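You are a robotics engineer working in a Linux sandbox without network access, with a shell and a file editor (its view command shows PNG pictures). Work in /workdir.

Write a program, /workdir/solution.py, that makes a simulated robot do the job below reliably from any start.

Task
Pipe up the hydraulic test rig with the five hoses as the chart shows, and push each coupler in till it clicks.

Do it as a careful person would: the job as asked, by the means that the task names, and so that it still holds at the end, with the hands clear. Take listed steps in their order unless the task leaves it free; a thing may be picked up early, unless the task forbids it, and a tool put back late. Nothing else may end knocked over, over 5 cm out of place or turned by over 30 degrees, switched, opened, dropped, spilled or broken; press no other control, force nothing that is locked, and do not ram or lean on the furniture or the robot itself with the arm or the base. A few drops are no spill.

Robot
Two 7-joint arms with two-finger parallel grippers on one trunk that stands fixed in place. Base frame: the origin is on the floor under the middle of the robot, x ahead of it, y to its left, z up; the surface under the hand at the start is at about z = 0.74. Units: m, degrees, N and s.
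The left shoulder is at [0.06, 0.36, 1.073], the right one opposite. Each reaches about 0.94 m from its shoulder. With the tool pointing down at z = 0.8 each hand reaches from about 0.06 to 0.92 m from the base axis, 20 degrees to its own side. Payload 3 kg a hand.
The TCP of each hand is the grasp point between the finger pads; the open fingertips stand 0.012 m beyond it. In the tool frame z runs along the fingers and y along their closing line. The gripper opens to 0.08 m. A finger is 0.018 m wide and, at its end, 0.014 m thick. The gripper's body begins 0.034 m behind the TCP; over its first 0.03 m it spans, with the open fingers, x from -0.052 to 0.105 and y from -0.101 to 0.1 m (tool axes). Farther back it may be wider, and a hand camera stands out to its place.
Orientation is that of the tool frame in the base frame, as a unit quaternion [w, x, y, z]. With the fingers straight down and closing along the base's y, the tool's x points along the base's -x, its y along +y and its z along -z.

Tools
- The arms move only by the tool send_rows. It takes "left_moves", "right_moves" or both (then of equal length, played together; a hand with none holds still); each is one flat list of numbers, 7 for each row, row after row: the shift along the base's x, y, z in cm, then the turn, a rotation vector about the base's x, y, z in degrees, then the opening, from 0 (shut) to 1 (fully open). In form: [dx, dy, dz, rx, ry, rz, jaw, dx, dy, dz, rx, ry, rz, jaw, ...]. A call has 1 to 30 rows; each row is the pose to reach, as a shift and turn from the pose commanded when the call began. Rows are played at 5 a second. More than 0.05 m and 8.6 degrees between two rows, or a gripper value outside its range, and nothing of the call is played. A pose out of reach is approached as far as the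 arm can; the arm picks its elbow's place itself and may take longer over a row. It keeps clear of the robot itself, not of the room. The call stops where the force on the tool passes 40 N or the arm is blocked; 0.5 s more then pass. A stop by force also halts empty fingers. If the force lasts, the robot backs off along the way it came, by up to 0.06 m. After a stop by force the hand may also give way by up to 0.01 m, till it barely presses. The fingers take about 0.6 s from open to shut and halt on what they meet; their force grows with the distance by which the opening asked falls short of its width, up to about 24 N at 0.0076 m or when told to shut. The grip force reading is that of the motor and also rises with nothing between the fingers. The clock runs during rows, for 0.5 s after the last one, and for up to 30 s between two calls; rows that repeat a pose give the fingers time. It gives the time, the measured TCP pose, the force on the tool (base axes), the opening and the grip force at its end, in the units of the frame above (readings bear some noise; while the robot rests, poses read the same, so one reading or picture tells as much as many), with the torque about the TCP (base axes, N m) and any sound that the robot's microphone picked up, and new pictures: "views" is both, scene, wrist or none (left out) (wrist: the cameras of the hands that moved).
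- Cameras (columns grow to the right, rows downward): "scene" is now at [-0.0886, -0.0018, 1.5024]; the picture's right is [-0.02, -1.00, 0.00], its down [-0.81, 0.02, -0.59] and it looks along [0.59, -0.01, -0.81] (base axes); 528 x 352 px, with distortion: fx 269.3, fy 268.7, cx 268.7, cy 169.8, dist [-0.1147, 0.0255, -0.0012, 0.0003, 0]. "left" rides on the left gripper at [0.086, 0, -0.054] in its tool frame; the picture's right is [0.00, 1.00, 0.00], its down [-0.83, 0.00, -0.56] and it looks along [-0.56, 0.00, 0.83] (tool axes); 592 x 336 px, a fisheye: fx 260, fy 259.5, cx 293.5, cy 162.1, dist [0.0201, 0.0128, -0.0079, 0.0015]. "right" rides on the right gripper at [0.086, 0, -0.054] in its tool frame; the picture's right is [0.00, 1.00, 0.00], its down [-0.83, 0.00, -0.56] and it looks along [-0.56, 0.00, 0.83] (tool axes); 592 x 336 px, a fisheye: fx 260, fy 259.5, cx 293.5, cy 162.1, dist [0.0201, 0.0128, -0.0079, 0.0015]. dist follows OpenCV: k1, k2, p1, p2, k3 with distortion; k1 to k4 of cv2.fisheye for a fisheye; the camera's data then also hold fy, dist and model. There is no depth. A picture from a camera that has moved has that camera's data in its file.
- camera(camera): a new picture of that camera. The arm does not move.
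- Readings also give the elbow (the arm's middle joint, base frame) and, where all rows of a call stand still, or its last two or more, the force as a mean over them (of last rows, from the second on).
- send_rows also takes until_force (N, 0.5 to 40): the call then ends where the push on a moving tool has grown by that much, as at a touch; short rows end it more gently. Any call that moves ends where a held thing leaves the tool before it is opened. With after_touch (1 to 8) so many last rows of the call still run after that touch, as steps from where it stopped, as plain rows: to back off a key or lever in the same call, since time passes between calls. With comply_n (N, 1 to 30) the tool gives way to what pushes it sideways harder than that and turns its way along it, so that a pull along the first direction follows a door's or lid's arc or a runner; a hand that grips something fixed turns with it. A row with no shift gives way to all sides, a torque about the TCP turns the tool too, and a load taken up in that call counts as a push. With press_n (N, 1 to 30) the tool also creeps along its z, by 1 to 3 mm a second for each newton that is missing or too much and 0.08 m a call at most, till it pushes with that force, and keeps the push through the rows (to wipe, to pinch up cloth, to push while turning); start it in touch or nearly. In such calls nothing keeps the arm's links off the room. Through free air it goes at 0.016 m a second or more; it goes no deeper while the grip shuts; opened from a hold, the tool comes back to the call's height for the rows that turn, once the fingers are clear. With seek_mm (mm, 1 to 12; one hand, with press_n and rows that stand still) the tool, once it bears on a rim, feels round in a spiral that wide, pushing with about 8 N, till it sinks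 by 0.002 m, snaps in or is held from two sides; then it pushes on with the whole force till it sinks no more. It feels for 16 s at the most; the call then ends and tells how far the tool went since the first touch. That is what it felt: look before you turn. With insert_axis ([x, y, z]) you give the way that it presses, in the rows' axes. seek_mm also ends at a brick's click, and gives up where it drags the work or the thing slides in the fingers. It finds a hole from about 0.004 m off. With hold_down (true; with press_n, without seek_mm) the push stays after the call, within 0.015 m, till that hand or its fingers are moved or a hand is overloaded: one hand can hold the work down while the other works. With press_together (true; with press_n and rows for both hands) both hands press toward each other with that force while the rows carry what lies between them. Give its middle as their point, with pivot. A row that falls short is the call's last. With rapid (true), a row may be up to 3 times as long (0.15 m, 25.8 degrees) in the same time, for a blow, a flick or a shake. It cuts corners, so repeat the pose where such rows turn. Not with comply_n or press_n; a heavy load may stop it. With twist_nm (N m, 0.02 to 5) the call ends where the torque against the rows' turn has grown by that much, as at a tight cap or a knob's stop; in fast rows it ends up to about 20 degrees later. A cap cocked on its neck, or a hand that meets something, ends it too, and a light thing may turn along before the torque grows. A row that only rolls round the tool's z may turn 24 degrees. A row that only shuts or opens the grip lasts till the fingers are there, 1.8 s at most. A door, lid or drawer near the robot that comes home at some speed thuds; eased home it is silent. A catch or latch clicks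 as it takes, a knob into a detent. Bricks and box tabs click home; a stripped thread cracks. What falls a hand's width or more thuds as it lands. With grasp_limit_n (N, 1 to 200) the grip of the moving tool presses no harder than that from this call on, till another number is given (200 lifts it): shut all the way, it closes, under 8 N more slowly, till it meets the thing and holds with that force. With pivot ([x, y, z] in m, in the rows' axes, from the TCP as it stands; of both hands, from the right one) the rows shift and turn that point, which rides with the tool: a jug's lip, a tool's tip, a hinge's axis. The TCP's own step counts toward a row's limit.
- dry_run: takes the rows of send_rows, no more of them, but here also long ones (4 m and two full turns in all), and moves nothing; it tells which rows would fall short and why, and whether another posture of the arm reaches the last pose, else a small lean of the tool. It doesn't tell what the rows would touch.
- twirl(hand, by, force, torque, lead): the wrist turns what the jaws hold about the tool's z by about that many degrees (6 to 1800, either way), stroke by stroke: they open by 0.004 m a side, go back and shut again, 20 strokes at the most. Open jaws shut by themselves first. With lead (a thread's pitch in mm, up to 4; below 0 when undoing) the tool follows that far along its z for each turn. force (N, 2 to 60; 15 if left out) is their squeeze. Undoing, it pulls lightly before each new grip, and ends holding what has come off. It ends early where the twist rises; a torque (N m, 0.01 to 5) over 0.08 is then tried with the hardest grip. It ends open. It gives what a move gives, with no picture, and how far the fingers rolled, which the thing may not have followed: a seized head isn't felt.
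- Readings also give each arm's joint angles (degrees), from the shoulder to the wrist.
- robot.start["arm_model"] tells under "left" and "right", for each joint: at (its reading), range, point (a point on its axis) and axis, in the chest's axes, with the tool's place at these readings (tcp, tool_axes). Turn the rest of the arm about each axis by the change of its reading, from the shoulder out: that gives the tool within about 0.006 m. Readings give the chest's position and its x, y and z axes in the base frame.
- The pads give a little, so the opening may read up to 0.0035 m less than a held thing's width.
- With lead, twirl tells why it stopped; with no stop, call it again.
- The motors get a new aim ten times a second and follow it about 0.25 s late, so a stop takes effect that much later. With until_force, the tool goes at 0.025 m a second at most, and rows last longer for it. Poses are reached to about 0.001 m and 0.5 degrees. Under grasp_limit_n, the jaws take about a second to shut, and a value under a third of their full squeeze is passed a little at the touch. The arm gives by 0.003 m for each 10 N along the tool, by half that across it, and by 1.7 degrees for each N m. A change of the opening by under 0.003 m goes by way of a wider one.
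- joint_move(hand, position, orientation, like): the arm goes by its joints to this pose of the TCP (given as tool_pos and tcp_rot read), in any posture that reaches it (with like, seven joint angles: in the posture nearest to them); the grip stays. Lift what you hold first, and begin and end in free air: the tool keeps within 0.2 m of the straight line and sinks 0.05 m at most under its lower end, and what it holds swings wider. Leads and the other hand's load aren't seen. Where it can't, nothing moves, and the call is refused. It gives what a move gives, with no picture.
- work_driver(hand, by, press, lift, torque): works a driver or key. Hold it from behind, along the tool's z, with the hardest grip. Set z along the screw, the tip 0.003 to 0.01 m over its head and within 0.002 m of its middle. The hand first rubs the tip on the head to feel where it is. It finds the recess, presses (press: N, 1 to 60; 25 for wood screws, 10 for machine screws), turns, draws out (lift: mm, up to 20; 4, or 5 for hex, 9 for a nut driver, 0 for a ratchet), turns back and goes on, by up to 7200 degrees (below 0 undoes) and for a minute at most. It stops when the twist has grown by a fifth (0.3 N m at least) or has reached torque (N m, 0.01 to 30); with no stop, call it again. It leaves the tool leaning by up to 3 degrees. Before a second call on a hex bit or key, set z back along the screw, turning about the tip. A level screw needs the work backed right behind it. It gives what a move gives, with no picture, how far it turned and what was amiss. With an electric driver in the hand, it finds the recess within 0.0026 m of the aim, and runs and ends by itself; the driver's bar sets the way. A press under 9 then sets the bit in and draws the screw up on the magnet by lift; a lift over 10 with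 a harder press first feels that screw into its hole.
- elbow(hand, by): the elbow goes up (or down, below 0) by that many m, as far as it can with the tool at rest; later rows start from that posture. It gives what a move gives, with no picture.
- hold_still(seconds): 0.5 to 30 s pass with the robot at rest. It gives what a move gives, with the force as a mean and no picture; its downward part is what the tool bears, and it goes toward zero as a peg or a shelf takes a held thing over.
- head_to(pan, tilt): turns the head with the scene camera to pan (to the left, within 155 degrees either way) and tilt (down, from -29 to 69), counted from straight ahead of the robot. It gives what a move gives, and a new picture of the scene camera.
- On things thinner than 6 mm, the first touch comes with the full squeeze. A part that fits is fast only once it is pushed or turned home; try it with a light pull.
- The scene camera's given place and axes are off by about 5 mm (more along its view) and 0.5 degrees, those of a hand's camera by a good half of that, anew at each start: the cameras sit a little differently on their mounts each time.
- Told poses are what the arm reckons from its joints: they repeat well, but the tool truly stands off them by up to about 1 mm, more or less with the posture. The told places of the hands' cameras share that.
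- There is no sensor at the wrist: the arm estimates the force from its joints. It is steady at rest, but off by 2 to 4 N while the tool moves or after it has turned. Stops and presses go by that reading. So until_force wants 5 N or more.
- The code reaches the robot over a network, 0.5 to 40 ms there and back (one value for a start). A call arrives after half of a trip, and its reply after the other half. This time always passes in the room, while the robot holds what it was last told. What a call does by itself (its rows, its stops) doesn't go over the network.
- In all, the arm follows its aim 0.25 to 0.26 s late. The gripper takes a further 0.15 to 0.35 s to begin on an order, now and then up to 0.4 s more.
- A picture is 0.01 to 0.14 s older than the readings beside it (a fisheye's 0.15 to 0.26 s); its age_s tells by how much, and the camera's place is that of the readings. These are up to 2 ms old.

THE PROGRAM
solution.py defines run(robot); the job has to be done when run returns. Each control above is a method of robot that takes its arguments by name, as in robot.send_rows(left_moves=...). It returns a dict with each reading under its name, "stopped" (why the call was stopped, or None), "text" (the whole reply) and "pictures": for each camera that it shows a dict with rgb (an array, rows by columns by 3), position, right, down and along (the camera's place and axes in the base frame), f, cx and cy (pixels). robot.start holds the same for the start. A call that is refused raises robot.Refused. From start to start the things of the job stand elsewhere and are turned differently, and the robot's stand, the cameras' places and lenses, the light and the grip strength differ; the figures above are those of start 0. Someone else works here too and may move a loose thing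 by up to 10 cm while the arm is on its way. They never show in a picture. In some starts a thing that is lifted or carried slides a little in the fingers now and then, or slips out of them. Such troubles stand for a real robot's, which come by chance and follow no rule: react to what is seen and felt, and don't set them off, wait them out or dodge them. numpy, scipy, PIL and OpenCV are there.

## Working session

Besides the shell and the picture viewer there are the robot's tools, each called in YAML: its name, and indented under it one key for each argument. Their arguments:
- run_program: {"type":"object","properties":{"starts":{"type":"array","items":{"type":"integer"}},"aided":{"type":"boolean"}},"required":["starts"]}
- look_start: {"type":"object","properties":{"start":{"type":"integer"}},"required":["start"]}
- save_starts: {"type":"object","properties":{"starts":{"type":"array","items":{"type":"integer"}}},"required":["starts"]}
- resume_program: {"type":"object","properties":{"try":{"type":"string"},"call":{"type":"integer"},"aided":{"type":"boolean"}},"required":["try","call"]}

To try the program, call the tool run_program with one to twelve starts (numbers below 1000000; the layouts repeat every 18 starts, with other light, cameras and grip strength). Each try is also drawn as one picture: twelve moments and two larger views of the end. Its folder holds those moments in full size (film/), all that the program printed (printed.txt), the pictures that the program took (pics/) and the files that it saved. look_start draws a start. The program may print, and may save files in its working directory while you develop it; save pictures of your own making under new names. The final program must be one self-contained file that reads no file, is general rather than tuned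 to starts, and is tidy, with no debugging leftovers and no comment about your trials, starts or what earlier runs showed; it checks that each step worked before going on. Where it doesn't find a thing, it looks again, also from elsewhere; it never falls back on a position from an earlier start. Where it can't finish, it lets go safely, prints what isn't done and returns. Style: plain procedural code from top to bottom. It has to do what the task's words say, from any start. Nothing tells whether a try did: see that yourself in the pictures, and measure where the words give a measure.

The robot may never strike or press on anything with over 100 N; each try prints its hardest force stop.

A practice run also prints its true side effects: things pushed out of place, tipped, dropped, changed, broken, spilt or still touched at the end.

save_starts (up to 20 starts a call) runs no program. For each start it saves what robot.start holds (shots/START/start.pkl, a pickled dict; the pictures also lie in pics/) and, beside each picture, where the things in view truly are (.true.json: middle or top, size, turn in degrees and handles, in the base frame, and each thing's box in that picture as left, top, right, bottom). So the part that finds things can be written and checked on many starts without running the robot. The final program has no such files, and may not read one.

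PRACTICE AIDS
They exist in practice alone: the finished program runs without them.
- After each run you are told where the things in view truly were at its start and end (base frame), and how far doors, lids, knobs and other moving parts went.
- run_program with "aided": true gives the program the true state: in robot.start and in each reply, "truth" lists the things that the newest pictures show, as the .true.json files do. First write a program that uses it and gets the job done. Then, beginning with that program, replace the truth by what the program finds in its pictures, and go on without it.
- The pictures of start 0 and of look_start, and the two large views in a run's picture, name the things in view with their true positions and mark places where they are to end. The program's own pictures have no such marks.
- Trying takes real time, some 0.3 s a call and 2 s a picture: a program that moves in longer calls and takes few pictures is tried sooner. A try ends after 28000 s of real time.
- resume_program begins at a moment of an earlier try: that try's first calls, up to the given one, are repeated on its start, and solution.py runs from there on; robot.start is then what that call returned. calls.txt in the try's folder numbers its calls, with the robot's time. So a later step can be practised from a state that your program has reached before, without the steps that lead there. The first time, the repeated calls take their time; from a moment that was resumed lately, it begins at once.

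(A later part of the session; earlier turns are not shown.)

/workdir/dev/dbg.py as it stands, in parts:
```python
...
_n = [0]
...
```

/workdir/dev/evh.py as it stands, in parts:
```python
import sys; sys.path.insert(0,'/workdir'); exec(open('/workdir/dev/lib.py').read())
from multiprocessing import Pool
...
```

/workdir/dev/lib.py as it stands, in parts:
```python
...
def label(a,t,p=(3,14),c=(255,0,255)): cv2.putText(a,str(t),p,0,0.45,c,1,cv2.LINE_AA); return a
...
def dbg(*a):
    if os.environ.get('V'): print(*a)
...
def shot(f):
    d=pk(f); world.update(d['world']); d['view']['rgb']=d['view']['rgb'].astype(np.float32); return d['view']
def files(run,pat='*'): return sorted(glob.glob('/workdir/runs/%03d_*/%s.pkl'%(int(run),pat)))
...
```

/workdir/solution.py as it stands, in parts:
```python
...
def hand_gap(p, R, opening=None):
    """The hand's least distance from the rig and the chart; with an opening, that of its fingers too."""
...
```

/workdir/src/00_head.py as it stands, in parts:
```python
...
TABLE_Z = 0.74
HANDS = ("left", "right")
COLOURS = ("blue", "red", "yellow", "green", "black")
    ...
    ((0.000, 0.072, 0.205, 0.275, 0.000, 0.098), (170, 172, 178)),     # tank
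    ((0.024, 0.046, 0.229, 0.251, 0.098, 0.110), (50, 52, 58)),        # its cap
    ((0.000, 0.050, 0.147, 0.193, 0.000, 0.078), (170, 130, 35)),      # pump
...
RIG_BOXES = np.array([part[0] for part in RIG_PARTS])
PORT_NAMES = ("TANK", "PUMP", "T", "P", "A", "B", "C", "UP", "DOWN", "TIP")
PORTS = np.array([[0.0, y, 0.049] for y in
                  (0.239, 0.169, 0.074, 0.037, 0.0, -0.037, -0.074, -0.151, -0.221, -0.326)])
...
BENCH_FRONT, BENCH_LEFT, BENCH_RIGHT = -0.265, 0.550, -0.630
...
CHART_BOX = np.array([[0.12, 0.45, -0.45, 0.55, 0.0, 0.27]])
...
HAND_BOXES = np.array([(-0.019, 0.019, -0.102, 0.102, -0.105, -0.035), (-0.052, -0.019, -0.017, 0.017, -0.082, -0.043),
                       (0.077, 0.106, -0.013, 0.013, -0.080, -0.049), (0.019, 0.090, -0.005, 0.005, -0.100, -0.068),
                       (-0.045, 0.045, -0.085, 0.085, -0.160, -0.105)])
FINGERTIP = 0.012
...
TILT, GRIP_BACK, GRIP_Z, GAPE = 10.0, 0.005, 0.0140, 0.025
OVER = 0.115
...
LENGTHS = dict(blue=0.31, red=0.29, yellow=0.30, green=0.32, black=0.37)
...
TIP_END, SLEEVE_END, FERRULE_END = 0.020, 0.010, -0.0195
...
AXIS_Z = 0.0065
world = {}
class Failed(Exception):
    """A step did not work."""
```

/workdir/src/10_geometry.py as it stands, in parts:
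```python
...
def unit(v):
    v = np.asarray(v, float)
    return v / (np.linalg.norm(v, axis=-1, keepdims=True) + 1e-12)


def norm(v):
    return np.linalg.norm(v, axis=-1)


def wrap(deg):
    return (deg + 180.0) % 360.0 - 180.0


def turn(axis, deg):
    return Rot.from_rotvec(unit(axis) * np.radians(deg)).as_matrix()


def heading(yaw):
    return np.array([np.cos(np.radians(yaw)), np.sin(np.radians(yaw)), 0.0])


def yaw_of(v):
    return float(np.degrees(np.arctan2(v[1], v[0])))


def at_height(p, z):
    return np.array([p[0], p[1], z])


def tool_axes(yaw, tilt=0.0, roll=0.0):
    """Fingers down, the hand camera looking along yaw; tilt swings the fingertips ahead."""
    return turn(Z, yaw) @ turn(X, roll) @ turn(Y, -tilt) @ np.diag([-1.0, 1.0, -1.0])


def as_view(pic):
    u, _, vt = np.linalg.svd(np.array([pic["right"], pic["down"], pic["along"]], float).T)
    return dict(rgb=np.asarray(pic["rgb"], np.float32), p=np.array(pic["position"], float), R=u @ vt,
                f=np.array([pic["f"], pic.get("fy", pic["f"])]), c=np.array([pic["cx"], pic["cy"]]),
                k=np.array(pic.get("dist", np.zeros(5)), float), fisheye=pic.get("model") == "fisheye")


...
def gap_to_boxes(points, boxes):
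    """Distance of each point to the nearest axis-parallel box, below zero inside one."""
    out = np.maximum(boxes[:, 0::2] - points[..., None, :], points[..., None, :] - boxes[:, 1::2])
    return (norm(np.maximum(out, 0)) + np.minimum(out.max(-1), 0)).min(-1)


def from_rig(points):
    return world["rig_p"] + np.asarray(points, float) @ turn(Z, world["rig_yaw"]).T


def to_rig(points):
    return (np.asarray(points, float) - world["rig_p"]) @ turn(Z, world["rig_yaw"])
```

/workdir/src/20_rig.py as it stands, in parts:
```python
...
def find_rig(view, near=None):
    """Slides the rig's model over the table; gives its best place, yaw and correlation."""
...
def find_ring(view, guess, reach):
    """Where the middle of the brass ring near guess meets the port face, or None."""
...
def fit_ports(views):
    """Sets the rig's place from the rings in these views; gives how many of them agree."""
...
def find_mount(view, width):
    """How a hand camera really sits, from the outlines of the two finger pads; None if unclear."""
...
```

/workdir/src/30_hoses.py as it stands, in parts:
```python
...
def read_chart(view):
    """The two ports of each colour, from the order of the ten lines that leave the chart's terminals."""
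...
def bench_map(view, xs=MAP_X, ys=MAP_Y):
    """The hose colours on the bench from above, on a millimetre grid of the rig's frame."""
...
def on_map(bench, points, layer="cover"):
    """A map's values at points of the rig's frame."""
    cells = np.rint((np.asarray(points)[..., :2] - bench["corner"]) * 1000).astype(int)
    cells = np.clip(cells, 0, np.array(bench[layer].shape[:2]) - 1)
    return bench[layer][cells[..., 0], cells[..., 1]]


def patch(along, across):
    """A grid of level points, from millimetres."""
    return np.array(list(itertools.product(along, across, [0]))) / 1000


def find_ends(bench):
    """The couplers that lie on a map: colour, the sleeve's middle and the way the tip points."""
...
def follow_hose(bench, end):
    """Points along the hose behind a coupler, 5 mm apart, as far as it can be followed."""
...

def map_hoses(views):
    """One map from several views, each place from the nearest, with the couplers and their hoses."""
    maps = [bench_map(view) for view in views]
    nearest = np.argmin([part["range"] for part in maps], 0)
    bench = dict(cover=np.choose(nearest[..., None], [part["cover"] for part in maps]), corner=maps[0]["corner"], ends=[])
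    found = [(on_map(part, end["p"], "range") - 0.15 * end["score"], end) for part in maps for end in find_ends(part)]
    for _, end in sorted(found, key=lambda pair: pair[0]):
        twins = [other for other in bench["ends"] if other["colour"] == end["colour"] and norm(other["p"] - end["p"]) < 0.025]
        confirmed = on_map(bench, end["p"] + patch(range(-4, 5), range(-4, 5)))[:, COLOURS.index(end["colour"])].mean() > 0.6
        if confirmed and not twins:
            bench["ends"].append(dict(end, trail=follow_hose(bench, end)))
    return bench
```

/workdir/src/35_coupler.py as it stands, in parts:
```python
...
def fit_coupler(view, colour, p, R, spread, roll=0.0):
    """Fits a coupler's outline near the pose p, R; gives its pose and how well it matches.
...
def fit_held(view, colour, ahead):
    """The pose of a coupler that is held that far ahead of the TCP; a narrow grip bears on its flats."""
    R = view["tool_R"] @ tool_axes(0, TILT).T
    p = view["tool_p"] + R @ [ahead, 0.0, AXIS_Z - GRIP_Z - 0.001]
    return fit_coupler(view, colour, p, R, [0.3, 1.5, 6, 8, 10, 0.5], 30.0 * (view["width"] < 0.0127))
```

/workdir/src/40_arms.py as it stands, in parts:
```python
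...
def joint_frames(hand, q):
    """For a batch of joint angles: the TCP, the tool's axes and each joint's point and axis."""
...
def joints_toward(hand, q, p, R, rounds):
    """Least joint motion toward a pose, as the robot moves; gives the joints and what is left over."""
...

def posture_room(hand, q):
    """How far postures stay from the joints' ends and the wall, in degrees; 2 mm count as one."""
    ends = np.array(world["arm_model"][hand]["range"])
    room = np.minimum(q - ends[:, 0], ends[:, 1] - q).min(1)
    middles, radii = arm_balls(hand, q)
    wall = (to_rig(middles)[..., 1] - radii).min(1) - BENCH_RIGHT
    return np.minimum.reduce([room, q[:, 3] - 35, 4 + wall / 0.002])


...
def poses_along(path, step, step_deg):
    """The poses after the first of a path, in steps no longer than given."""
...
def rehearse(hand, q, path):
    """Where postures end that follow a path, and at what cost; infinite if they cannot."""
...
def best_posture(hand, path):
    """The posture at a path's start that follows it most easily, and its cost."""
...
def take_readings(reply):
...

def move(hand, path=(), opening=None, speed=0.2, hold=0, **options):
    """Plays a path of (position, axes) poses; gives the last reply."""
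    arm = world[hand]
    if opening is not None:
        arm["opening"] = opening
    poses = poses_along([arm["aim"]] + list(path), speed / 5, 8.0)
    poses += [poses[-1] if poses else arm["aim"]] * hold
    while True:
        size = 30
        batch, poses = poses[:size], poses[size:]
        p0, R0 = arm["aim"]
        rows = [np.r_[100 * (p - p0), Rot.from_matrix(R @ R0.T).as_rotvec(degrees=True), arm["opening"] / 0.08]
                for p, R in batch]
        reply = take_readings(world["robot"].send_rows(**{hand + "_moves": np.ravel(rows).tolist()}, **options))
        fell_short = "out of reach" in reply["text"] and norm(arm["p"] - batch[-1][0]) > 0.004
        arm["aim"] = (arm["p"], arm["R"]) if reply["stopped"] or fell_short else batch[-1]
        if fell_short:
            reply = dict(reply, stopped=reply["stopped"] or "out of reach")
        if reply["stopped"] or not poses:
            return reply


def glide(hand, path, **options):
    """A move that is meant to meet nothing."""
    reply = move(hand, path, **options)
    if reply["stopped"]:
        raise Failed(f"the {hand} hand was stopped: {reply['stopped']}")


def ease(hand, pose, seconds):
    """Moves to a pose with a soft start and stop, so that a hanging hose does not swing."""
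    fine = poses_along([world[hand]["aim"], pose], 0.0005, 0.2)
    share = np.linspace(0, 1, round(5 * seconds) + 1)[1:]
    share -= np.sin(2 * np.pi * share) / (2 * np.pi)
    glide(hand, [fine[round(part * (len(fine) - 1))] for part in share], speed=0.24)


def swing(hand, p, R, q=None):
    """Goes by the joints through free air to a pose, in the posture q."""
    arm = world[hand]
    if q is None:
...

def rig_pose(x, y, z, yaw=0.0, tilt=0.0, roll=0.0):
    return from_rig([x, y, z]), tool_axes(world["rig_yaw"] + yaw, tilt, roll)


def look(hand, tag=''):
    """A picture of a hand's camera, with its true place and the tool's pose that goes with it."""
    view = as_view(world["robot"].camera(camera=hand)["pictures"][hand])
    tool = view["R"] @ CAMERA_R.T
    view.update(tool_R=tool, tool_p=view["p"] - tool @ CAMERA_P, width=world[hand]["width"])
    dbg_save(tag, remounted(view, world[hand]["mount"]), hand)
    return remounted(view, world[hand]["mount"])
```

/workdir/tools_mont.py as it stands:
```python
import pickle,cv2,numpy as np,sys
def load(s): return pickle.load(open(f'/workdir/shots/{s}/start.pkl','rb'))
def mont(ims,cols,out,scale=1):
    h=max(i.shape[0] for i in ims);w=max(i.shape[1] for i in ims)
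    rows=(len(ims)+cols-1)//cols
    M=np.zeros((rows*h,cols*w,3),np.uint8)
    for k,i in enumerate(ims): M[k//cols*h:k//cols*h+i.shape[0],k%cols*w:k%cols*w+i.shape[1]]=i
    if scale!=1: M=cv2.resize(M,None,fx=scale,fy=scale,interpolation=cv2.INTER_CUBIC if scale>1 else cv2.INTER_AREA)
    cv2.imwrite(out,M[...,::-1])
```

View /workdir/tmp/a.png

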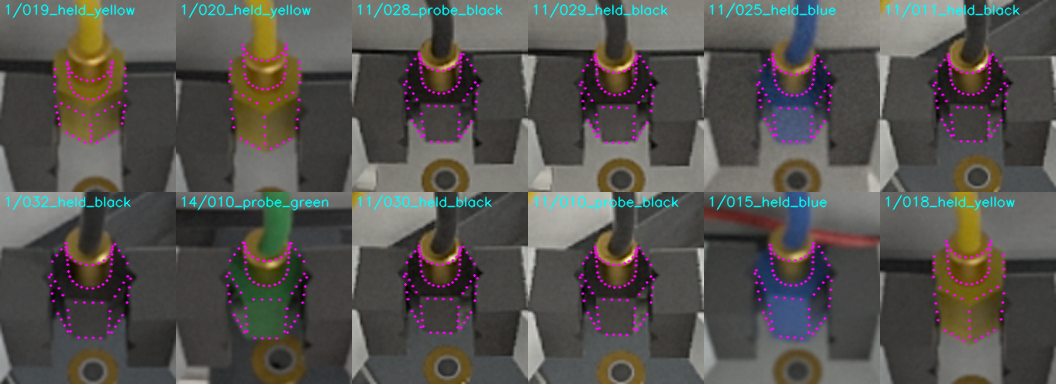

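```bash
cd /workdir && python3 - <<'E'
s=open('src/00_head.py').read()
s=s.replace('0.098, 0.110), (50','0.098, 0.107), (50')
open('src/00_head.py','w').write(s)
s=open('src/40_arms.py').read()
a=s.index('def move(hand'); b=s.index('def rig_pose')
s=s[:a]+'''def move(hand, path=(), opening=None, speed=0.2, hold=0, **options):
    """Plays a path of (position, axes) poses; gives the last reply."""
    arm = world[hand]
    if opening is not None:
        arm["opening"] = opening
    poses = poses_along([arm["aim"]] + list(path), speed / 5, 8.0)
    poses += [poses[-1] if poses else arm["aim"]] * hold
    while True:
        batch, poses = poses[:22], poses[22:]
        p0, R0 = arm["aim"]
        rows = [np.r_[100 * (p - p0), Rot.from_matrix(R @ R0.T).as_rotvec(degrees=True), arm["opening"] / 0.08]
                for p, R in batch]
        reply = take_readings(world["robot"].send_rows(**{hand + "_moves": np.ravel(rows).tolist()}, **options))
        if not reply["stopped"] and norm(arm["p"] - batch[-1][0]) > 0.012:
            reply = dict(reply, stopped="it fell short")
        if not reply["stopped"]:
            arm["aim"] = batch[-1]
        elif touched(reply):
            line = poses_along([arm["aim"]] + batch, 0.0002, 1.0)
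            arm["aim"] = min(line, key=lambda pose: norm(pose[0] - arm["p"]))
        else:
            arm["aim"] = (arm["p"], arm["R"])
        if reply["stopped"] or not poses:
            return reply


def touched(reply):
    return "as much as was asked" in (reply["stopped"] or "")


def glide(hand, path, **options):
    """A move that is meant to meet nothing."""
    reply = move(hand, path, **options)
    if reply["stopped"]:
        raise Failed(f"the {hand} hand was stopped: {reply['stopped']}")


def shifted(hand, shift):
    p, R = world[hand]["aim"]
    return [(p + shift, R)]


def swing(hand, p, R, q=None, direct=False):
    """Goes by the joints through free air to a pose, in the posture q; from higher up if the rig is near."""
    arm = world[hand]
    if q is None:
        q, _ = best_posture(hand, [(p, R), (p, R)])
    if q is None:
        raise Failed(f"the {hand} arm does not reach {p.round(2)}")
    if np.abs(q - arm["q"]).max() < 8 and norm(arm["p"] - p) < 0.003 and np.abs(arm["R"] - R).max() < 0.02:
        return
    passed = zip(*joint_frames(hand, np.linspace(arm["q"], q, 16)[1:-1])[:2])
    if not direct and any(hand_gap(*pose, 0.04) < 0.025 or pose[0][2] < TABLE_Z + 0.09 for pose in passed):
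        ends = np.array(world["arm_model"][hand]["range"])
        high = np.clip(joints_toward(hand, q[None], p + 0.13 * Z, R, 6)[0], ends[:, 0] + 8, ends[:, 1] - 8)
        swing(hand, *[part[0] for part in joint_frames(hand, high)[:2]], high[0], direct=True)
    x, y, z, w = Rot.from_matrix(R).as_quat()
    try:
        reply = take_readings(world["robot"].joint_move(hand=hand, position=p.tolist(), like=q.tolist(),
                                                        orientation=[float(v) for v in (w, x, y, z)]))
    except world["robot"].Refused as refusal:
        raise Failed(f"the {hand} arm has no way there: {refusal}") from None
    arm["aim"] = (arm["p"], arm["R"])
    if reply["stopped"] or norm(arm["p"] - p) > 0.01:
        raise Failed(f"the {hand} arm was stopped: {reply['stopped']}")
    arm["aim"] = (p, R)


'''+s[b:]
s=s.replace('''def posture_room(''','''def hand_gap(p, R, opening=None, plugged=()):
    """The hand's least distance from the rig, the chart and plugged couplers; with an opening, the fingers count too."""
    boxes = list(HAND_BOXES)
    if opening is not None:
        boxes.append((-0.009, 0.009, -opening / 2 - 0.014, opening / 2 + 0.014, -0.035, FINGERTIP))
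    points = np.concatenate([np.stack(np.meshgrid(*[np.linspace(lo, hi, 2 + int((hi - lo) / 0.012)) for lo, hi in
                                                    np.reshape(box, (3, 2))]), -1).reshape(-1, 3) for box in boxes])
    couplers = np.reshape([(-0.036, 0.0, y - 0.008, y + 0.008, 0.0, z + 0.007) for _, y, z in PORTS[list(plugged)]], (-1, 6))
    return float(gap_to_boxes(to_rig(p + points @ R.T), np.r_[RIG_BOXES, CHART_BOX, couplers]).min())


def posture_room(''')
open('src/40_arms.py','w').write(s)

s=open('src/30_hoses.py').read()
s=s.replace('''            bench["ends"].append(dict(end, trail=follow_hose(bench, end)))
    return bench
''','''            bench["ends"].append(end)
    bench["ends"] = [dict(end, trail=follow_hose(bench, end)) for colour in COLOURS for end in loose_ends(bench, colour)]
    return bench
''').replace('''def map_hoses(''','''def ports_of(colour, plugged):
    return [port for port in world["chart"][colour] if (port in world["plugged"]) == plugged]


def loose_ends(bench, colour):
    """A hose's unplugged ends; if no coupler shows, the place where the hose goes out of sight."""
    count, held = len(ports_of(colour, False)), ports_of(colour, True)
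    ends = sorted([end for end in bench["ends"] if end["colour"] == colour], key=lambda end: -end["score"])[:count]
    pieces, _ = ndimage.label(bench["cover"][..., COLOURS.index(colour)] > 0.5, np.ones((3, 3)))
    points = bench["corner"] + np.argwhere((pieces > 0) & (np.bincount(pieces.ravel())[pieces] > 150)) / 1000
    if ends or count == 0 or len(points) == 0:
        return ends
    last = points[norm(points - (PORTS[held[0], :2] if held else [-0.05, 0.0])).argmax()]
    yaw = yaw_of(last - points[norm(points - last) < 0.03].mean(0))
    return [dict(colour=colour, p=at_height(last, AXIS_Z) + 0.017 * heading(yaw), yaw=yaw, score=0.0)]


def map_hoses(''')
open('src/30_hoses.py','w').write(s)
E
cat > src/50_plans.py <<'E'


# ---------------------------------------------------------------- planning

NO_PLAN = dict(cost=np.inf)


def cheapest(plans):
    return min(plans, key=lambda plan: plan["cost"], default=NO_PLAN)


def holding(p, yaw, above=0.0, roll=0.0):
    """The tool's pose that holds a sleeve's middle over the point p of the rig's frame."""
    tcp = p + above * Z + turn(Z, yaw) @ turn(X, roll) @ [-GRIP_BACK, 0.0, GRIP_Z - AXIS_Z]
    return rig_pose(*tcp, yaw, TILT, roll)


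def before_port(port, out, above=0.0):
    """The tool's pose with the sleeve that far from a port; the hand leans aside of the tipper's barrel."""
    return holding(PORTS[port] - (SLEEVE_END + out) * X, 0.0, above, 36.0 if PORT_NAMES[port] == "TIP" else 0.0)


def hands_for(*points):
    """The hands that may go to all these points while the other one is parked."""
    return [hand for hand in HANDS if all(p[1] > -0.15 if hand == "left" else p[1] < 0.20 for p in points)]


def other_hoses(bench, colour):
    """A search tree of the places that the hoses of all other colours cover."""
    others = [k for k in range(5) if COLOURS[k] != colour]
    points = bench["corner"] + np.argwhere((bench["cover"][::2, ::2] > [0.4, 0.4, 0.4, 0.4, 0.6])[..., others].any(-1)) / 500
    for end in bench["ends"]:
        if end["colour"] == colour:
            local = (points - end["p"][:2]) @ turn(Z, end["yaw"])[:2, :2]
            points = points[(np.abs(local) > [0.026, 0.014]).any(1)]
    return cKDTree(np.r_[points, [[9.0, 9.0]] * 3])


def room_at(others, points):
    """How far points are from the other hoses; stray specks do not count."""
    return others.query(np.asarray(points)[..., :2], 3)[0][..., -1]


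def grip_room(others, p, yaw):
    """The free room round the open fingers at a coupler; below zero where the hand cannot go."""
    if hand_gap(*holding(p, yaw), GAPE, world["plugged"]) < 0.006 or p[0] < BENCH_FRONT + 0.008:
        return -1.0
    return float(room_at(others, p + patch(range(-14, 7, 4), range(-27, 28, 3)) @ turn(Z, yaw).T).min())


def crowding(others, p, yaw):
    return 4 * max(0.0, 1 - grip_room(others, p, yaw) / 0.04) ** 2


def landings(others, colour, first, second):
    """Where a hose's free end may lie while the first is in its port: (cost, place, yaw), best first."""
    found = []
    for depth in (0.16, 0.18, 0.20, 0.22):
        aside = np.sqrt((LENGTHS[colour] - 0.08) ** 2 - (depth - 0.07) ** 2) * np.sign(first - second)
        p, yaw = np.array([-depth, PORTS[first, 1] + aside, AXIS_Z]), yaw_of([0.11 - depth, aside])
        found.append((crowding(others, p, yaw) + 25 * abs(depth - 0.175), p, yaw))
    return sorted(found, key=lambda landing: landing[0])


def resting_places(others, colour, coming_from):
    """Where to lay down a coupler whose hose comes from that side: (cost, place, yaw), best first."""
    if ports_of(colour, True):
        return landings(others, colour, *ports_of(colour, True), *ports_of(colour, False))
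    found, home = [], PORTS[world["chart"][colour], 1].mean()
    for depth, side in itertools.product((0.16, 0.185, 0.21), np.arange(-0.38, 0.39, 0.04)):
        p, yaw = np.array([-depth, side, AXIS_Z]), 70.0 if side > coming_from else -70.0
        found.append((crowding(others, p, yaw) + 10 * depth + 6 * abs(side - home)
                      + 15 * max(0.0, 0.8 * LENGTHS[colour] - abs(side - coming_from)), p, yaw))
    return sorted(found, key=lambda place: place[0])


def way_up(p, yaw):
    """From a grip on the bench up, and far enough from the rig to turn the hand."""
    return [holding(p, yaw), holding(p, yaw, OVER), holding(np.minimum(p, [-0.125, 9, 9]), yaw, OVER)]


def way_in(port):
    return [before_port(port, 0.095, 0.05), before_port(port, 0.05)]


def plan_second(end, first, port):
    """The cheapest way to take a lying end to its hose's second port, turned so that it makes a plain loop."""
    p, yaw = end["p"], end["yaw"]
    natural = 120 * np.sign(first - port)
    between = np.array([min(p[0] / 2 - 0.05, -0.125), (p[1] + PORTS[port, 1]) / 2, AXIS_Z])
    way = [holding(p, yaw, 0.04), holding(between, (natural + wrap(yaw - natural)) / 2, 0.09)] + way_in(port)
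    plans = []
    for hand in hands_for(p, PORTS[port]):
        q, cost = best_posture(hand, way_up(p, yaw)[:2] + way + [before_port(port, -0.005)])
        plans.append(dict(step=connect, cost=cost, hand=hand, q=q, end=end, way=way, port=port, far=p))
    return cheapest(plans)


def plan_first(end, others):
    """The cheapest way to plug in an end of a loose hose, trailing its other end to where it can be gripped."""
    colour, best = end["colour"], NO_PLAN
    for first, second in itertools.permutations(world["chart"][colour]):
        for cost, p, yaw in landings(others, colour, first, second)[:3]:
            if not hands_for(end["p"], PORTS[first]) or cost >= best["cost"]:
                break
            cost += plan_second(dict(p=p, yaw=yaw + 15 * np.sign(yaw)), first, second)["cost"]
            for trailed in (0.15, 0.10) if cost < best["cost"] else ():
                top = p + 0.065 * X + trailed * np.sign(yaw) * Y
                low = np.array([top[0], (top[1] + 2 * PORTS[first, 1]) / 3, AXIS_Z])
                way = way_up(end["p"], end["yaw"]) + [holding(top, 0.0, LENGTHS[colour] - 0.07), holding(low, 0.0, 0.12)]
                for hand in hands_for(end["p"], PORTS[first], top):
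                    q, effort = best_posture(hand, way + way_in(first) + [before_port(first, -0.005)])
                    best = cheapest([best, dict(step=connect, cost=cost + effort + 20 * (0.15 - trailed), hand=hand, q=q,
                                                end=end, way=way[1:] + way_in(first), port=first, far=p)])
    return best


def plan_connect(end, others):
    done, free = ports_of(end["colour"], True), ports_of(end["colour"], False)
    room = grip_room(others, end["p"], end["yaw"])
    if room < 0.003 or end["score"] == 0:
        return NO_PLAN
    plan = plan_second(end, *done, *free) if done else plan_first(end, others)
    return dict(plan, cost=plan["cost"] + 2 * max(0.0, 1 - room / 0.012))


def plan_relay(end, others):
    """Grips an end that cannot be plugged from where it lies, or the hose behind it, and lays it elsewhere."""
    colour, trail = end["colour"], end["trail"]
    grips = [(end["p"], end["yaw"], 0.0)] * (end["score"] > 0)
    grips += [(trail[k], yaw_of(trail[k - 2] - trail[k + 2]) + askew, 0.02 + 0.005 * k)
              for k in range(3, min(len(trail) - 2, 20 if ports_of(colour, True) else 34), 3) for askew in (0, -30, 30)]
    places = resting_places(others, colour, trail[-1, 1])
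    for p, yaw, behind in [grip for grip in grips if grip_room(others, *grip[:2]) > 0.003][:8]:
        for hand in [hand for hand in hands_for(p) if best_posture(hand, way_up(p, yaw))[1] < np.inf]:
            for cost, goal, goal_yaw in [place for place in places if hand in hands_for(place[1])][:3]:
                spot = goal - min(behind, 0.1) * heading(goal_yaw)
                way = way_up(p, yaw) + [holding(spot, goal_yaw, 0.08), holding(spot, goal_yaw, 0.015)]
                q, effort = best_posture(hand, way)
                if effort < np.inf and plan_connect(dict(end, p=goal, yaw=goal_yaw, score=1), others)["cost"] < np.inf:
                    return dict(step=relay, cost=cost + effort + 40 * behind, hand=hand, q=q, end=end, way=way[1:],
                                grip=(p, yaw) if behind else None, far=trail[-1])
    return NO_PLAN


def plan_rake(end, others):
    """Draws a hose away from the rig with shut fingers: from behind it, or pressing on it where there is no room."""
    plans, trail = [], end["trail"]
    for k, pressing, tilt, depth in itertools.product(range(4, min(len(trail) - 2, 27), 2), (0, 1), (15, 22, 28), (0.17, 0.2)):
        slant = abs(unit(trail[k + 2] - trail[k - 2])[0])
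        edge = trail[k, 0] + (-0.004 if pressing else 0.009 + 0.016 * slant)
        tcp = np.array([edge, trail[k, 1], 0.0]) - tool_axes(0, tilt) @ [0.009, 0.0, FINGERTIP]
        goal = np.array([-depth, tcp[1], tcp[2]])
        if slant < 0.75 and tcp[0] > goal[0] + 0.03 and hand_gap(*rig_pose(*tcp, tilt=tilt), 0.0, world["plugged"]) > 0.004:
            in_loop = any(PORTS[ports, 1].min() - 0.025 < tcp[1] < PORTS[ports, 1].max() + 0.025
                          for ports in [ports_of(colour, True) for colour in COLOURS] if ports)
            room = room_at(others, np.linspace(tcp, goal, 30))
            cost = (abs(k - (4 if pressing else 8)) / 5 + 2 * pressing + tilt / 10 + 20 * in_loop + 4 * (room[0] < 0.02)
                    + (room.min() < 0.016) + 10 * depth + min(crowding(others, end["p"] + goal - tcp, end["yaw"]), 4))
            plans.append((cost, tcp, goal, tilt, pressing))
    for cost, tcp, goal, tilt, pressing in sorted(plans, key=lambda plan: plan[0])[:12]:
        way = [rig_pose(*p, tilt=tilt) for p in (tcp + 0.17 * Z - 0.02 * X, tcp + 0.11 * Z, tcp + 0.012 * Z, goal)]
        for hand in sorted(hands_for(tcp), key=lambda hand: (hand == "left") != (tcp[1] > 0)):
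            q, effort = best_posture(hand, way + [rig_pose(*goal + 0.15 * Z)])
            if effort < np.inf and cost < 20:
                return dict(step=rake, cost=cost + effort - 3, hand=hand, q=q, end=end, way=way, pressing=pressing)
    return NO_PLAN


def hindrance(bench, end):
    """A cost for starting on a hose that lies under another, or whose loop will lie over a loose one."""
    k, sides = COLOURS.index(end["colour"]), PORTS[world["chart"][end["colour"]], 1]
    loose = [j for j in range(5) if j != k and not ports_of(COLOURS[j], True)]
    cover = on_map(bench, end["trail"][2:-4])
    under = (cover[:, k] < 0.25) & (cover[:, loose] > 0.5).any(1)
    trapped = {other["colour"] for other in bench["ends"] if other["colour"] != end["colour"]
               and any(x > -0.12 and sides.min() < y < sides.max() for x, y, _ in other["trail"])}
    return 4.0 * under.any() + 1.5 * len(trapped)


def plan_hose(bench, colour):
    """The best next step for one hose. Begun hoses come first, then those that later couplers would hem in."""
    ends, others = [end for end in bench["ends"] if end["colour"] == colour], other_hoses(bench, colour)
    begun = bool(ports_of(colour, True))

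    def best(planners, extra):
        plans = [plan for planner in planners for end in ends for plan in [planner(end, others)] if plan["cost"] < np.inf]
        for plan in plans:
            repeats = sum(step is plan["step"] and norm(p - plan["end"]["p"]) < 0.03 for step, p in world["tried"][colour])
            plan["cost"] += extra + 6 * repeats ** 2 + (0 if begun or plan["step"] is rake else hindrance(bench, plan["end"]))
            dbg('  option', colour, plan['step'].__name__, plan['end']['p'][:2].round(3), plan['end']['yaw'], plan['hand'], plan.get('port'), 'cost %.1f' % plan['cost'])
        return cheapest(plans)

    urgency = -30 if begun else 0
    plan = best([plan_connect], urgency)
    if not begun and not any(hand_gap(*holding(end["p"], end["yaw"]), GAPE, range(10)) > 0.007 and end["p"][1] > -0.5
                             for end in ends):
        return cheapest([dict(plan, cost=plan["cost"] - 6), best([plan_rake, plan_relay], -10)])
    if plan["cost"] > urgency + 12:
        plan = cheapest([plan, best([plan_rake, plan_relay], urgency + 6)])
    return plan
E
cat > src/60_steps.py <<'E'


# ---------------------------------------------------------------- the steps of the job

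def touch_down(hand, depth):
    """Lowers the hand by at most depth till it touches; gives the TCP's height over the bench."""
    goal = shifted(hand, -depth * Z)
    if not touched(move(hand, goal, speed=0.012, until_force=6)):
        raise Failed("the fingers did not meet the bench")
    dbg('touch', round(to_rig(world[hand]["p"])[2], 4))
    return to_rig(world[hand]["p"])[2]


def close_look(hand, end):
    """Follows a lying coupler with the hand's camera till the hand stands right over it; gives its place and yaw."""
    colour, p, yaw = end["colour"], end["p"], end["yaw"]
    for _ in range(3):
        glide(hand, [holding(p, yaw, 0.045)], hold=1)
        view = look(hand, 'close_' + colour)
        middle, axes, match = fit_coupler(view, colour, from_rig(p), turn(Z, world["rig_yaw"] + yaw), [10, 10, 0.2, 8, 3, 20])
        before = p, yaw
        p, yaw = at_height(to_rig(middle), AXIS_Z), yaw_of(axes[:, 0]) - world["rig_yaw"]
        if match < 1.2:
            around = bench_map(view, *(before[0][:2, None] + np.arange(-0.075, 0.075, 0.001)))
            near = [other for other in find_ends(around) if other["colour"] == colour]
            p, yaw = (near[0]["p"], near[0]["yaw"]) if near else (p + X, yaw)
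        if norm(p - end["p"]) > 0.035 or abs(wrap(yaw - end["yaw"])) > 30 or hand_gap(*holding(p, yaw), GAPE, world["plugged"]) < 0.002:
            break
        if match >= 1.2 and norm(p - before[0]) < 0.009 and abs(wrap(yaw - before[1])) < 17:
            return p, yaw
    raise Failed(f"the {colour} coupler does not lie where it did")


def pick_up(plan, others):
    """Grips a coupler's sleeve, or the hose at the plan's grip; gives how far ahead of the TCP that is held."""
    hand, end, grip = plan["hand"], plan["end"], plan.get("grip")
    arm, (p, yaw) = world[hand], grip or (end["p"], end["yaw"])
    swing(hand, *holding(p, yaw, OVER), rehearse(hand, plan["q"][None], way_up(p, yaw)[:2])[0][0])
    arm["opening"] = GAPE + np.clip(grip_room(others, p, yaw) - 0.007, 0, 0.008)
    if grip is None:
        p, yaw = close_look(hand, end)
    glide(hand, [holding(p, yaw, 0.028), holding(p, yaw, 0.016)], speed=0.1)
    if touch_down(hand, 0.022) > GRIP_Z + 0.002:
        raise Failed("the fingers came down on something")
    glide(hand, shifted(hand, 0.0005 * Z), opening=0.0, hold=3)
    if not (0.0105 < arm["width"] < 0.0152 if grip is None else 0.001 < arm["width"] < 0.0152):
        glide(hand, [], opening=GAPE, hold=3)
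        raise Failed(f"the fingers missed the {end['colour']} hose")
    return (from_rig(p) - arm["p"]) @ heading(world["rig_yaw"] + yaw)


def lay_down(hand):
    """Lowers what the hand holds onto the bench, lets go and rises."""
    move(hand, shifted(hand, (GRIP_Z + 0.003 - to_rig(world[hand]["p"])[2]) * Z), speed=0.025, until_force=7)
    glide(hand, [], opening=GAPE, hold=3)
    glide(hand, shifted(hand, 0.03 * Z), speed=0.06)
    glide(hand, shifted(hand, 0.10 * Z))


def line_up(hand, colour, port, ahead):
    """Looks at the held coupler and its port; gives the tool's pose with the tip just at the port's mouth."""
    glide(hand, [before_port(port, 0.05)], speed=0.1, hold=1)
    view = look(hand, 'held_' + colour)
    p, R, match = fit_held(view, colour, ahead)
    ring = find_ring(view, from_rig(PORTS[port]), 0.005)
    dbg('ring', None if ring is None else (1000 * (to_rig(ring) - PORTS[port])).round(1), 'ahead %.4f' % ahead)
    if ring is None:
        ring = from_rig(PORTS[port])
    tool = before_port(port, 0)[1]
    level = view["tool_R"] @ tool_axes(0, TILT).T
    droop = -np.degrees(np.arcsin(R[:, 0] @ level[:, 2]))
    tool = turn(tool[:, 1], np.clip(droop, -3, 4) - droop) @ tool
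    mouth = ring - tool @ ((p + TIP_END * R[:, 0] - view["tool_p"]) @ view["tool_R"])
    seated = mouth + (TIP_END - SLEEVE_END) * heading(world["rig_yaw"])
    if match < 0.9 or hand_gap(seated, tool, 0.014) < -0.0005:
        raise Failed(f"the {colour} coupler has slid in the fingers")
    return mouth, tool


def plug_in(hand, colour, port, ahead):
    """Feels the held coupler into its port, pushes till it clicks, tries it with a light pull and lets go."""
    arm, inward = world[hand], heading(world["rig_yaw"])
    for lift in (0.0, 0.0, 0.0013, -0.0013, 0.0025):
        mouth, tool = line_up(hand, colour, port, ahead)
        mouth = mouth + lift * np.cross(inward, tool[:, 1])
        glide(hand, [(mouth - 0.009 * inward, tool)], speed=0.1)
        offset = arm["aim"][0] - arm["p"]
        reply = move(hand, [(mouth + offset + depth * inward, tool) for depth in (-0.005, 0.008)], speed=0.012, until_force=6)
        depth = (arm["p"] - mouth) @ inward
        dbg('depth', (1000 * (arm['p'] - mouth)).round(1), 'offset', (1000 * offset).round(1))
        if depth < 0.0018:
            ahead -= depth
            continue
        for force in (18, 26):
            if "snap" not in reply["text"]:
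                reply = move(hand, shifted(hand, 0.014 * inward), speed=0.012, until_force=force)
                dbg('pushed', (1000 * (arm['p'] - mouth)).round(1), 'snap' in reply["text"])
        home = arm["p"]
        held_fast = touched(move(hand, shifted(hand, -0.006 * inward), speed=0.008, until_force=7 if "snap" in reply["text"] else 14))
        dbg('pull', held_fast, (1000 * (arm['p'] - home)).round(1))
        if held_fast and norm(arm["p"] - home) < 0.002 and ("snap" in reply["text"] or (home - mouth) @ inward > 0.008):
            world["plugged"].add(port)
            glide(hand, [], opening=0.022, hold=3)
            glide(hand, shifted(hand, -0.004 * inward - 0.03 * tool[:, 2]), speed=0.06)
            glide(hand, shifted(hand, -0.04 * inward + 0.11 * Z))
            return
    raise Failed(f"the {colour} coupler does not go into {PORT_NAMES[port]}")


def connect(plan, others):
    ahead = pick_up(plan, others)
    glide(plan["hand"], plan["way"], speed=0.15)
    plug_in(plan["hand"], plan["end"]["colour"], plan["port"], ahead)


def relay(plan, others):
    pick_up(plan, others)
    glide(plan["hand"], plan["way"], speed=0.15)
    lay_down(plan["hand"])


def rake(plan, others):
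    hand, way = plan["hand"], plan["way"]
    swing(hand, *way[0], plan["q"])
    glide(hand, way[1:3], opening=0.0, speed=0.12)
    touch_down(hand, 0.018)
    rise = -0.001 if plan["pressing"] else 0.001
    move(hand, shifted(hand, rise * Z) + shifted(hand, at_height(way[3][0] - way[2][0], rise)), speed=0.025, until_force=15)
    glide(hand, shifted(hand, 0.004 * heading(world["rig_yaw"]) + 0.004 * Z) + [(way[3][0] + 0.15 * Z, tool_axes(world["rig_yaw"]))])


def back_out(plan, others):
    """After a step that failed: lays down what the hand still holds and lifts it clear."""
    hand = plan["hand"]
    arm, inward = world[hand], heading(world["rig_yaw"])
    if arm["opening"] == 0 and arm["width"] > 0.0015:
        move(hand, shifted(hand, min(0.0, -0.065 - to_rig(arm["p"])[0]) * inward), speed=0.05)
        move(hand, [(at_height(arm["p"], max(arm["p"][2], TABLE_Z + 0.11)) - 0.03 * inward, arm["R"])], speed=0.1)
        ways = [[holding(p, yaw, 0.08), holding(p, yaw, 0.02)]
                for _, p, yaw in resting_places(others, plan["end"]["colour"], plan["far"][1]) if hand in hands_for(p)]
        for way in ways[:12]:
            if rehearse(hand, arm["q"][None], [arm["aim"]] + way)[1][0] < np.inf:
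                move(hand, way, speed=0.12)
                break
        lay_down(hand)
    else:
        move(hand, [(at_height(arm["p"], max(arm["p"][2], TABLE_Z + 0.17)) - 0.01 * inward, arm["R"])], speed=0.12)


def lookout(hand):
    return rig_pose(-0.08, 0.26 if hand == "left" else -0.26, 0.26, tilt=-22)


def parked(hand):
    return rig_pose(-0.10, 0.50 if hand == "left" else -0.45, 0.28, tilt=-10)


def survey():
    for hand in sorted(HANDS, key=lambda hand: abs(to_rig(world[hand]["p"])[1])):
        swing(hand, *lookout(hand))
    bench = map_hoses([look(hand, 'over') for hand in HANDS])
    dbg('ENDS', *['%s(%.0f,%.0f,%.0f)%.1f' % (e['colour'][:3], *1000 * e['p'][:2], e['yaw'], e['score']) for e in bench['ends']])
    return bench


def locate_rig(robot):
    """Finds the rig with the head's camera, then exactly from its ports with the hands' cameras."""
    p, yaw, score = find_rig(as_view(robot.start["pictures"]["scene"]))
    for pan, tilt in ((0, 52), (0, 40), (25, 50), (-25, 50)):
        if score < 0.68:
            for hand, side in zip(HANDS, (0.36, -0.36)):
                swing(hand, np.array([0.42, side, 1.12]), tool_axes(0), direct=True)
            p, yaw, score = max((p, yaw, score), find_rig(as_view(robot.head_to(pan=pan, tilt=tilt)["pictures"]["scene"])),
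                                key=lambda found: found[2])
    dbg('rig', p, yaw, score)
    if score < 0.5:
        raise Failed("the rig is not to be seen")
    world.update(rig_p=p, rig_yaw=yaw)
    for shift in (0.0, 0.03, -0.03):
        views = []
        for hand in HANDS:
            swing(hand, *lookout(hand))
        p, yaw, _ = find_rig(look("left" if shift else "right", 'rig'), np.r_[world["rig_p"][:2], world["rig_yaw"]])
        dbg('rig', p, yaw, _)
        world.update(rig_p=p, rig_yaw=yaw)
        for hand, sides in zip(HANDS, ((0.2, 0.05), (-0.26, -0.08))):
            for side in sides:
                glide(hand, [rig_pose(-0.055, side + shift, 0.125, tilt=TILT)], hold=1)
                views.append(look(hand, 'ports'))
            glide(hand, [lookout(hand)])
        if fit_ports(views) >= 4 and fit_ports(views) >= 10:
            return
    raise Failed("the rig's ports are not to be seen")


def look_at_chart():
    for hand, side, tilt in (("right", -0.06, 15), ("left", 0.10, 15), ("right", -0.15, 25), ("left", 0.04, 25)):
        glide(hand, [rig_pose(0.02, side, 0.32, tilt=tilt)], hold=1)
        chart = read_chart(look(hand, 'chart'))
        glide(hand, [lookout(hand)])
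        if chart:
            return chart
    raise Failed("the chart cannot be read")


def set_up(robot):
    take_readings(robot.start)
    for hand in HANDS:
        arm = world[hand]
        mount = find_mount(as_view(robot.start["pictures"][hand]), arm["width"])
        arm.update(aim=(arm["p"], arm["R"]), opening=0.08, mount=np.zeros(6) if mount is None else mount)
    locate_rig(robot)
    world["chart"] = look_at_chart()


def pipe_up():
    for _ in range(30):
        bench = survey()
        begun = [colour for colour in COLOURS if len(ports_of(colour, True)) == 1]
        plan = cheapest([plan_hose(bench, colour) for colour in begun])
        if plan["cost"] > -5:
            plan = cheapest([plan] + [plan_hose(bench, colour) for colour in COLOURS if not ports_of(colour, True)])
        if plan["cost"] == np.inf:
            return
        colour, idle = plan["end"]["colour"], HANDS[plan["hand"] == "left"]
        others = other_hoses(bench, colour)
        world["tried"][colour].append((plan["step"], plan["end"]["p"]))
        dbg('PLAN', _n[0] - 1, plan['step'].__name__, plan['hand'], colour, plan['end']['p'][:2].round(3), PORT_NAMES[plan['port']] if 'port' in plan else (plan.get('pressing'), plan.get('grip')), 'far', plan.get('far', X)[:2].round(3), 'cost %.1f' % plan['cost'])
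        try:
            swing(idle, *parked(idle))
            plan["step"](plan, others)
        except Failed as failure:
            dbg('FAILED', failure)
            back_out(plan, others)


def run(robot):
    world.update(robot=robot, arm_model=robot.start["arm_model"], chest=np.array(robot.start["chest position"]), left={}, right={},
                 rig_p=np.array([9.0, 0.0, TABLE_Z]), rig_yaw=0.0, plugged=set(), tried={colour: [] for colour in COLOURS})
    try:
        set_up(robot)
        pipe_up()
    except Failed as failure:
        dbg('GAVE UP', failure)
        print("Stopped:", failure)
    missing = [name for port, name in enumerate(PORT_NAMES) if port not in world["plugged"]]
    dbg('RESULT', missing)
    print("Not connected: " + ", ".join(missing) if missing else "All ten couplers are in.")
E
cat > tmp/x.py <<'E'
import sys; sys.path.insert(0,'/workdir'); exec(open('/workdir/dev/lib.py').read())
fs=files(8,'*over'); ims=[]
for a,b in zip(fs[::2],fs[1::2]):
    vs=[shot(a),shot(b)]
    v=shot(a.replace('001_over','007_chart')); world.update(chart={'blue': [0, 2], 'red': [1, 3], 'yellow': [4, 7], 'green': [5, 8], 'black': [6, 9]},plugged=set(),tried={c:[] for c in COLOURS})
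    B=map_hoses(vs); t=time.time(); P=[plan_hose(B,c) for c in COLOURS]; print(a[14:25],round(time.time()-t,1),[(p['end']['colour'],p['step'].__name__,p.get('port'),round(float(p['cost']),1)) for p in P if 'step' in p])
E
python3 tmp/x.py
```

```text
008_start1/ 3.2 [('blue', 'connect', 0, 4.3), ('yellow', 'connect', 7, 3.8), ('green', 'rake', None, 7.4), ('black', 'connect', 9, 8.3)]
008_start11 7.1 [('blue', 'connect', 2, 9.1), ('red', 'connect', 3, 8.2), ('yellow', 'rake', None, -8.6), ('green', 'rake', None, 10.0), ('black', 'rake', None, -9.5)]
008_start14 6.6 [('blue', 'connect', 0, 4.8), ('red', 'rake', None, -5.1), ('yellow', 'rake', None, -6.2), ('green', 'connect', 8, 3.4), ('black', 'rake', None, -8.6)]
008_start8/ 4.9 [('blue', 'connect', 0, 7.0), ('red', 'rake', None, -3.9), ('yellow', 'connect', 7, 3.8), ('green', 'rake', None, 8.7), ('black', 'connect', 9, 3.4)]
```

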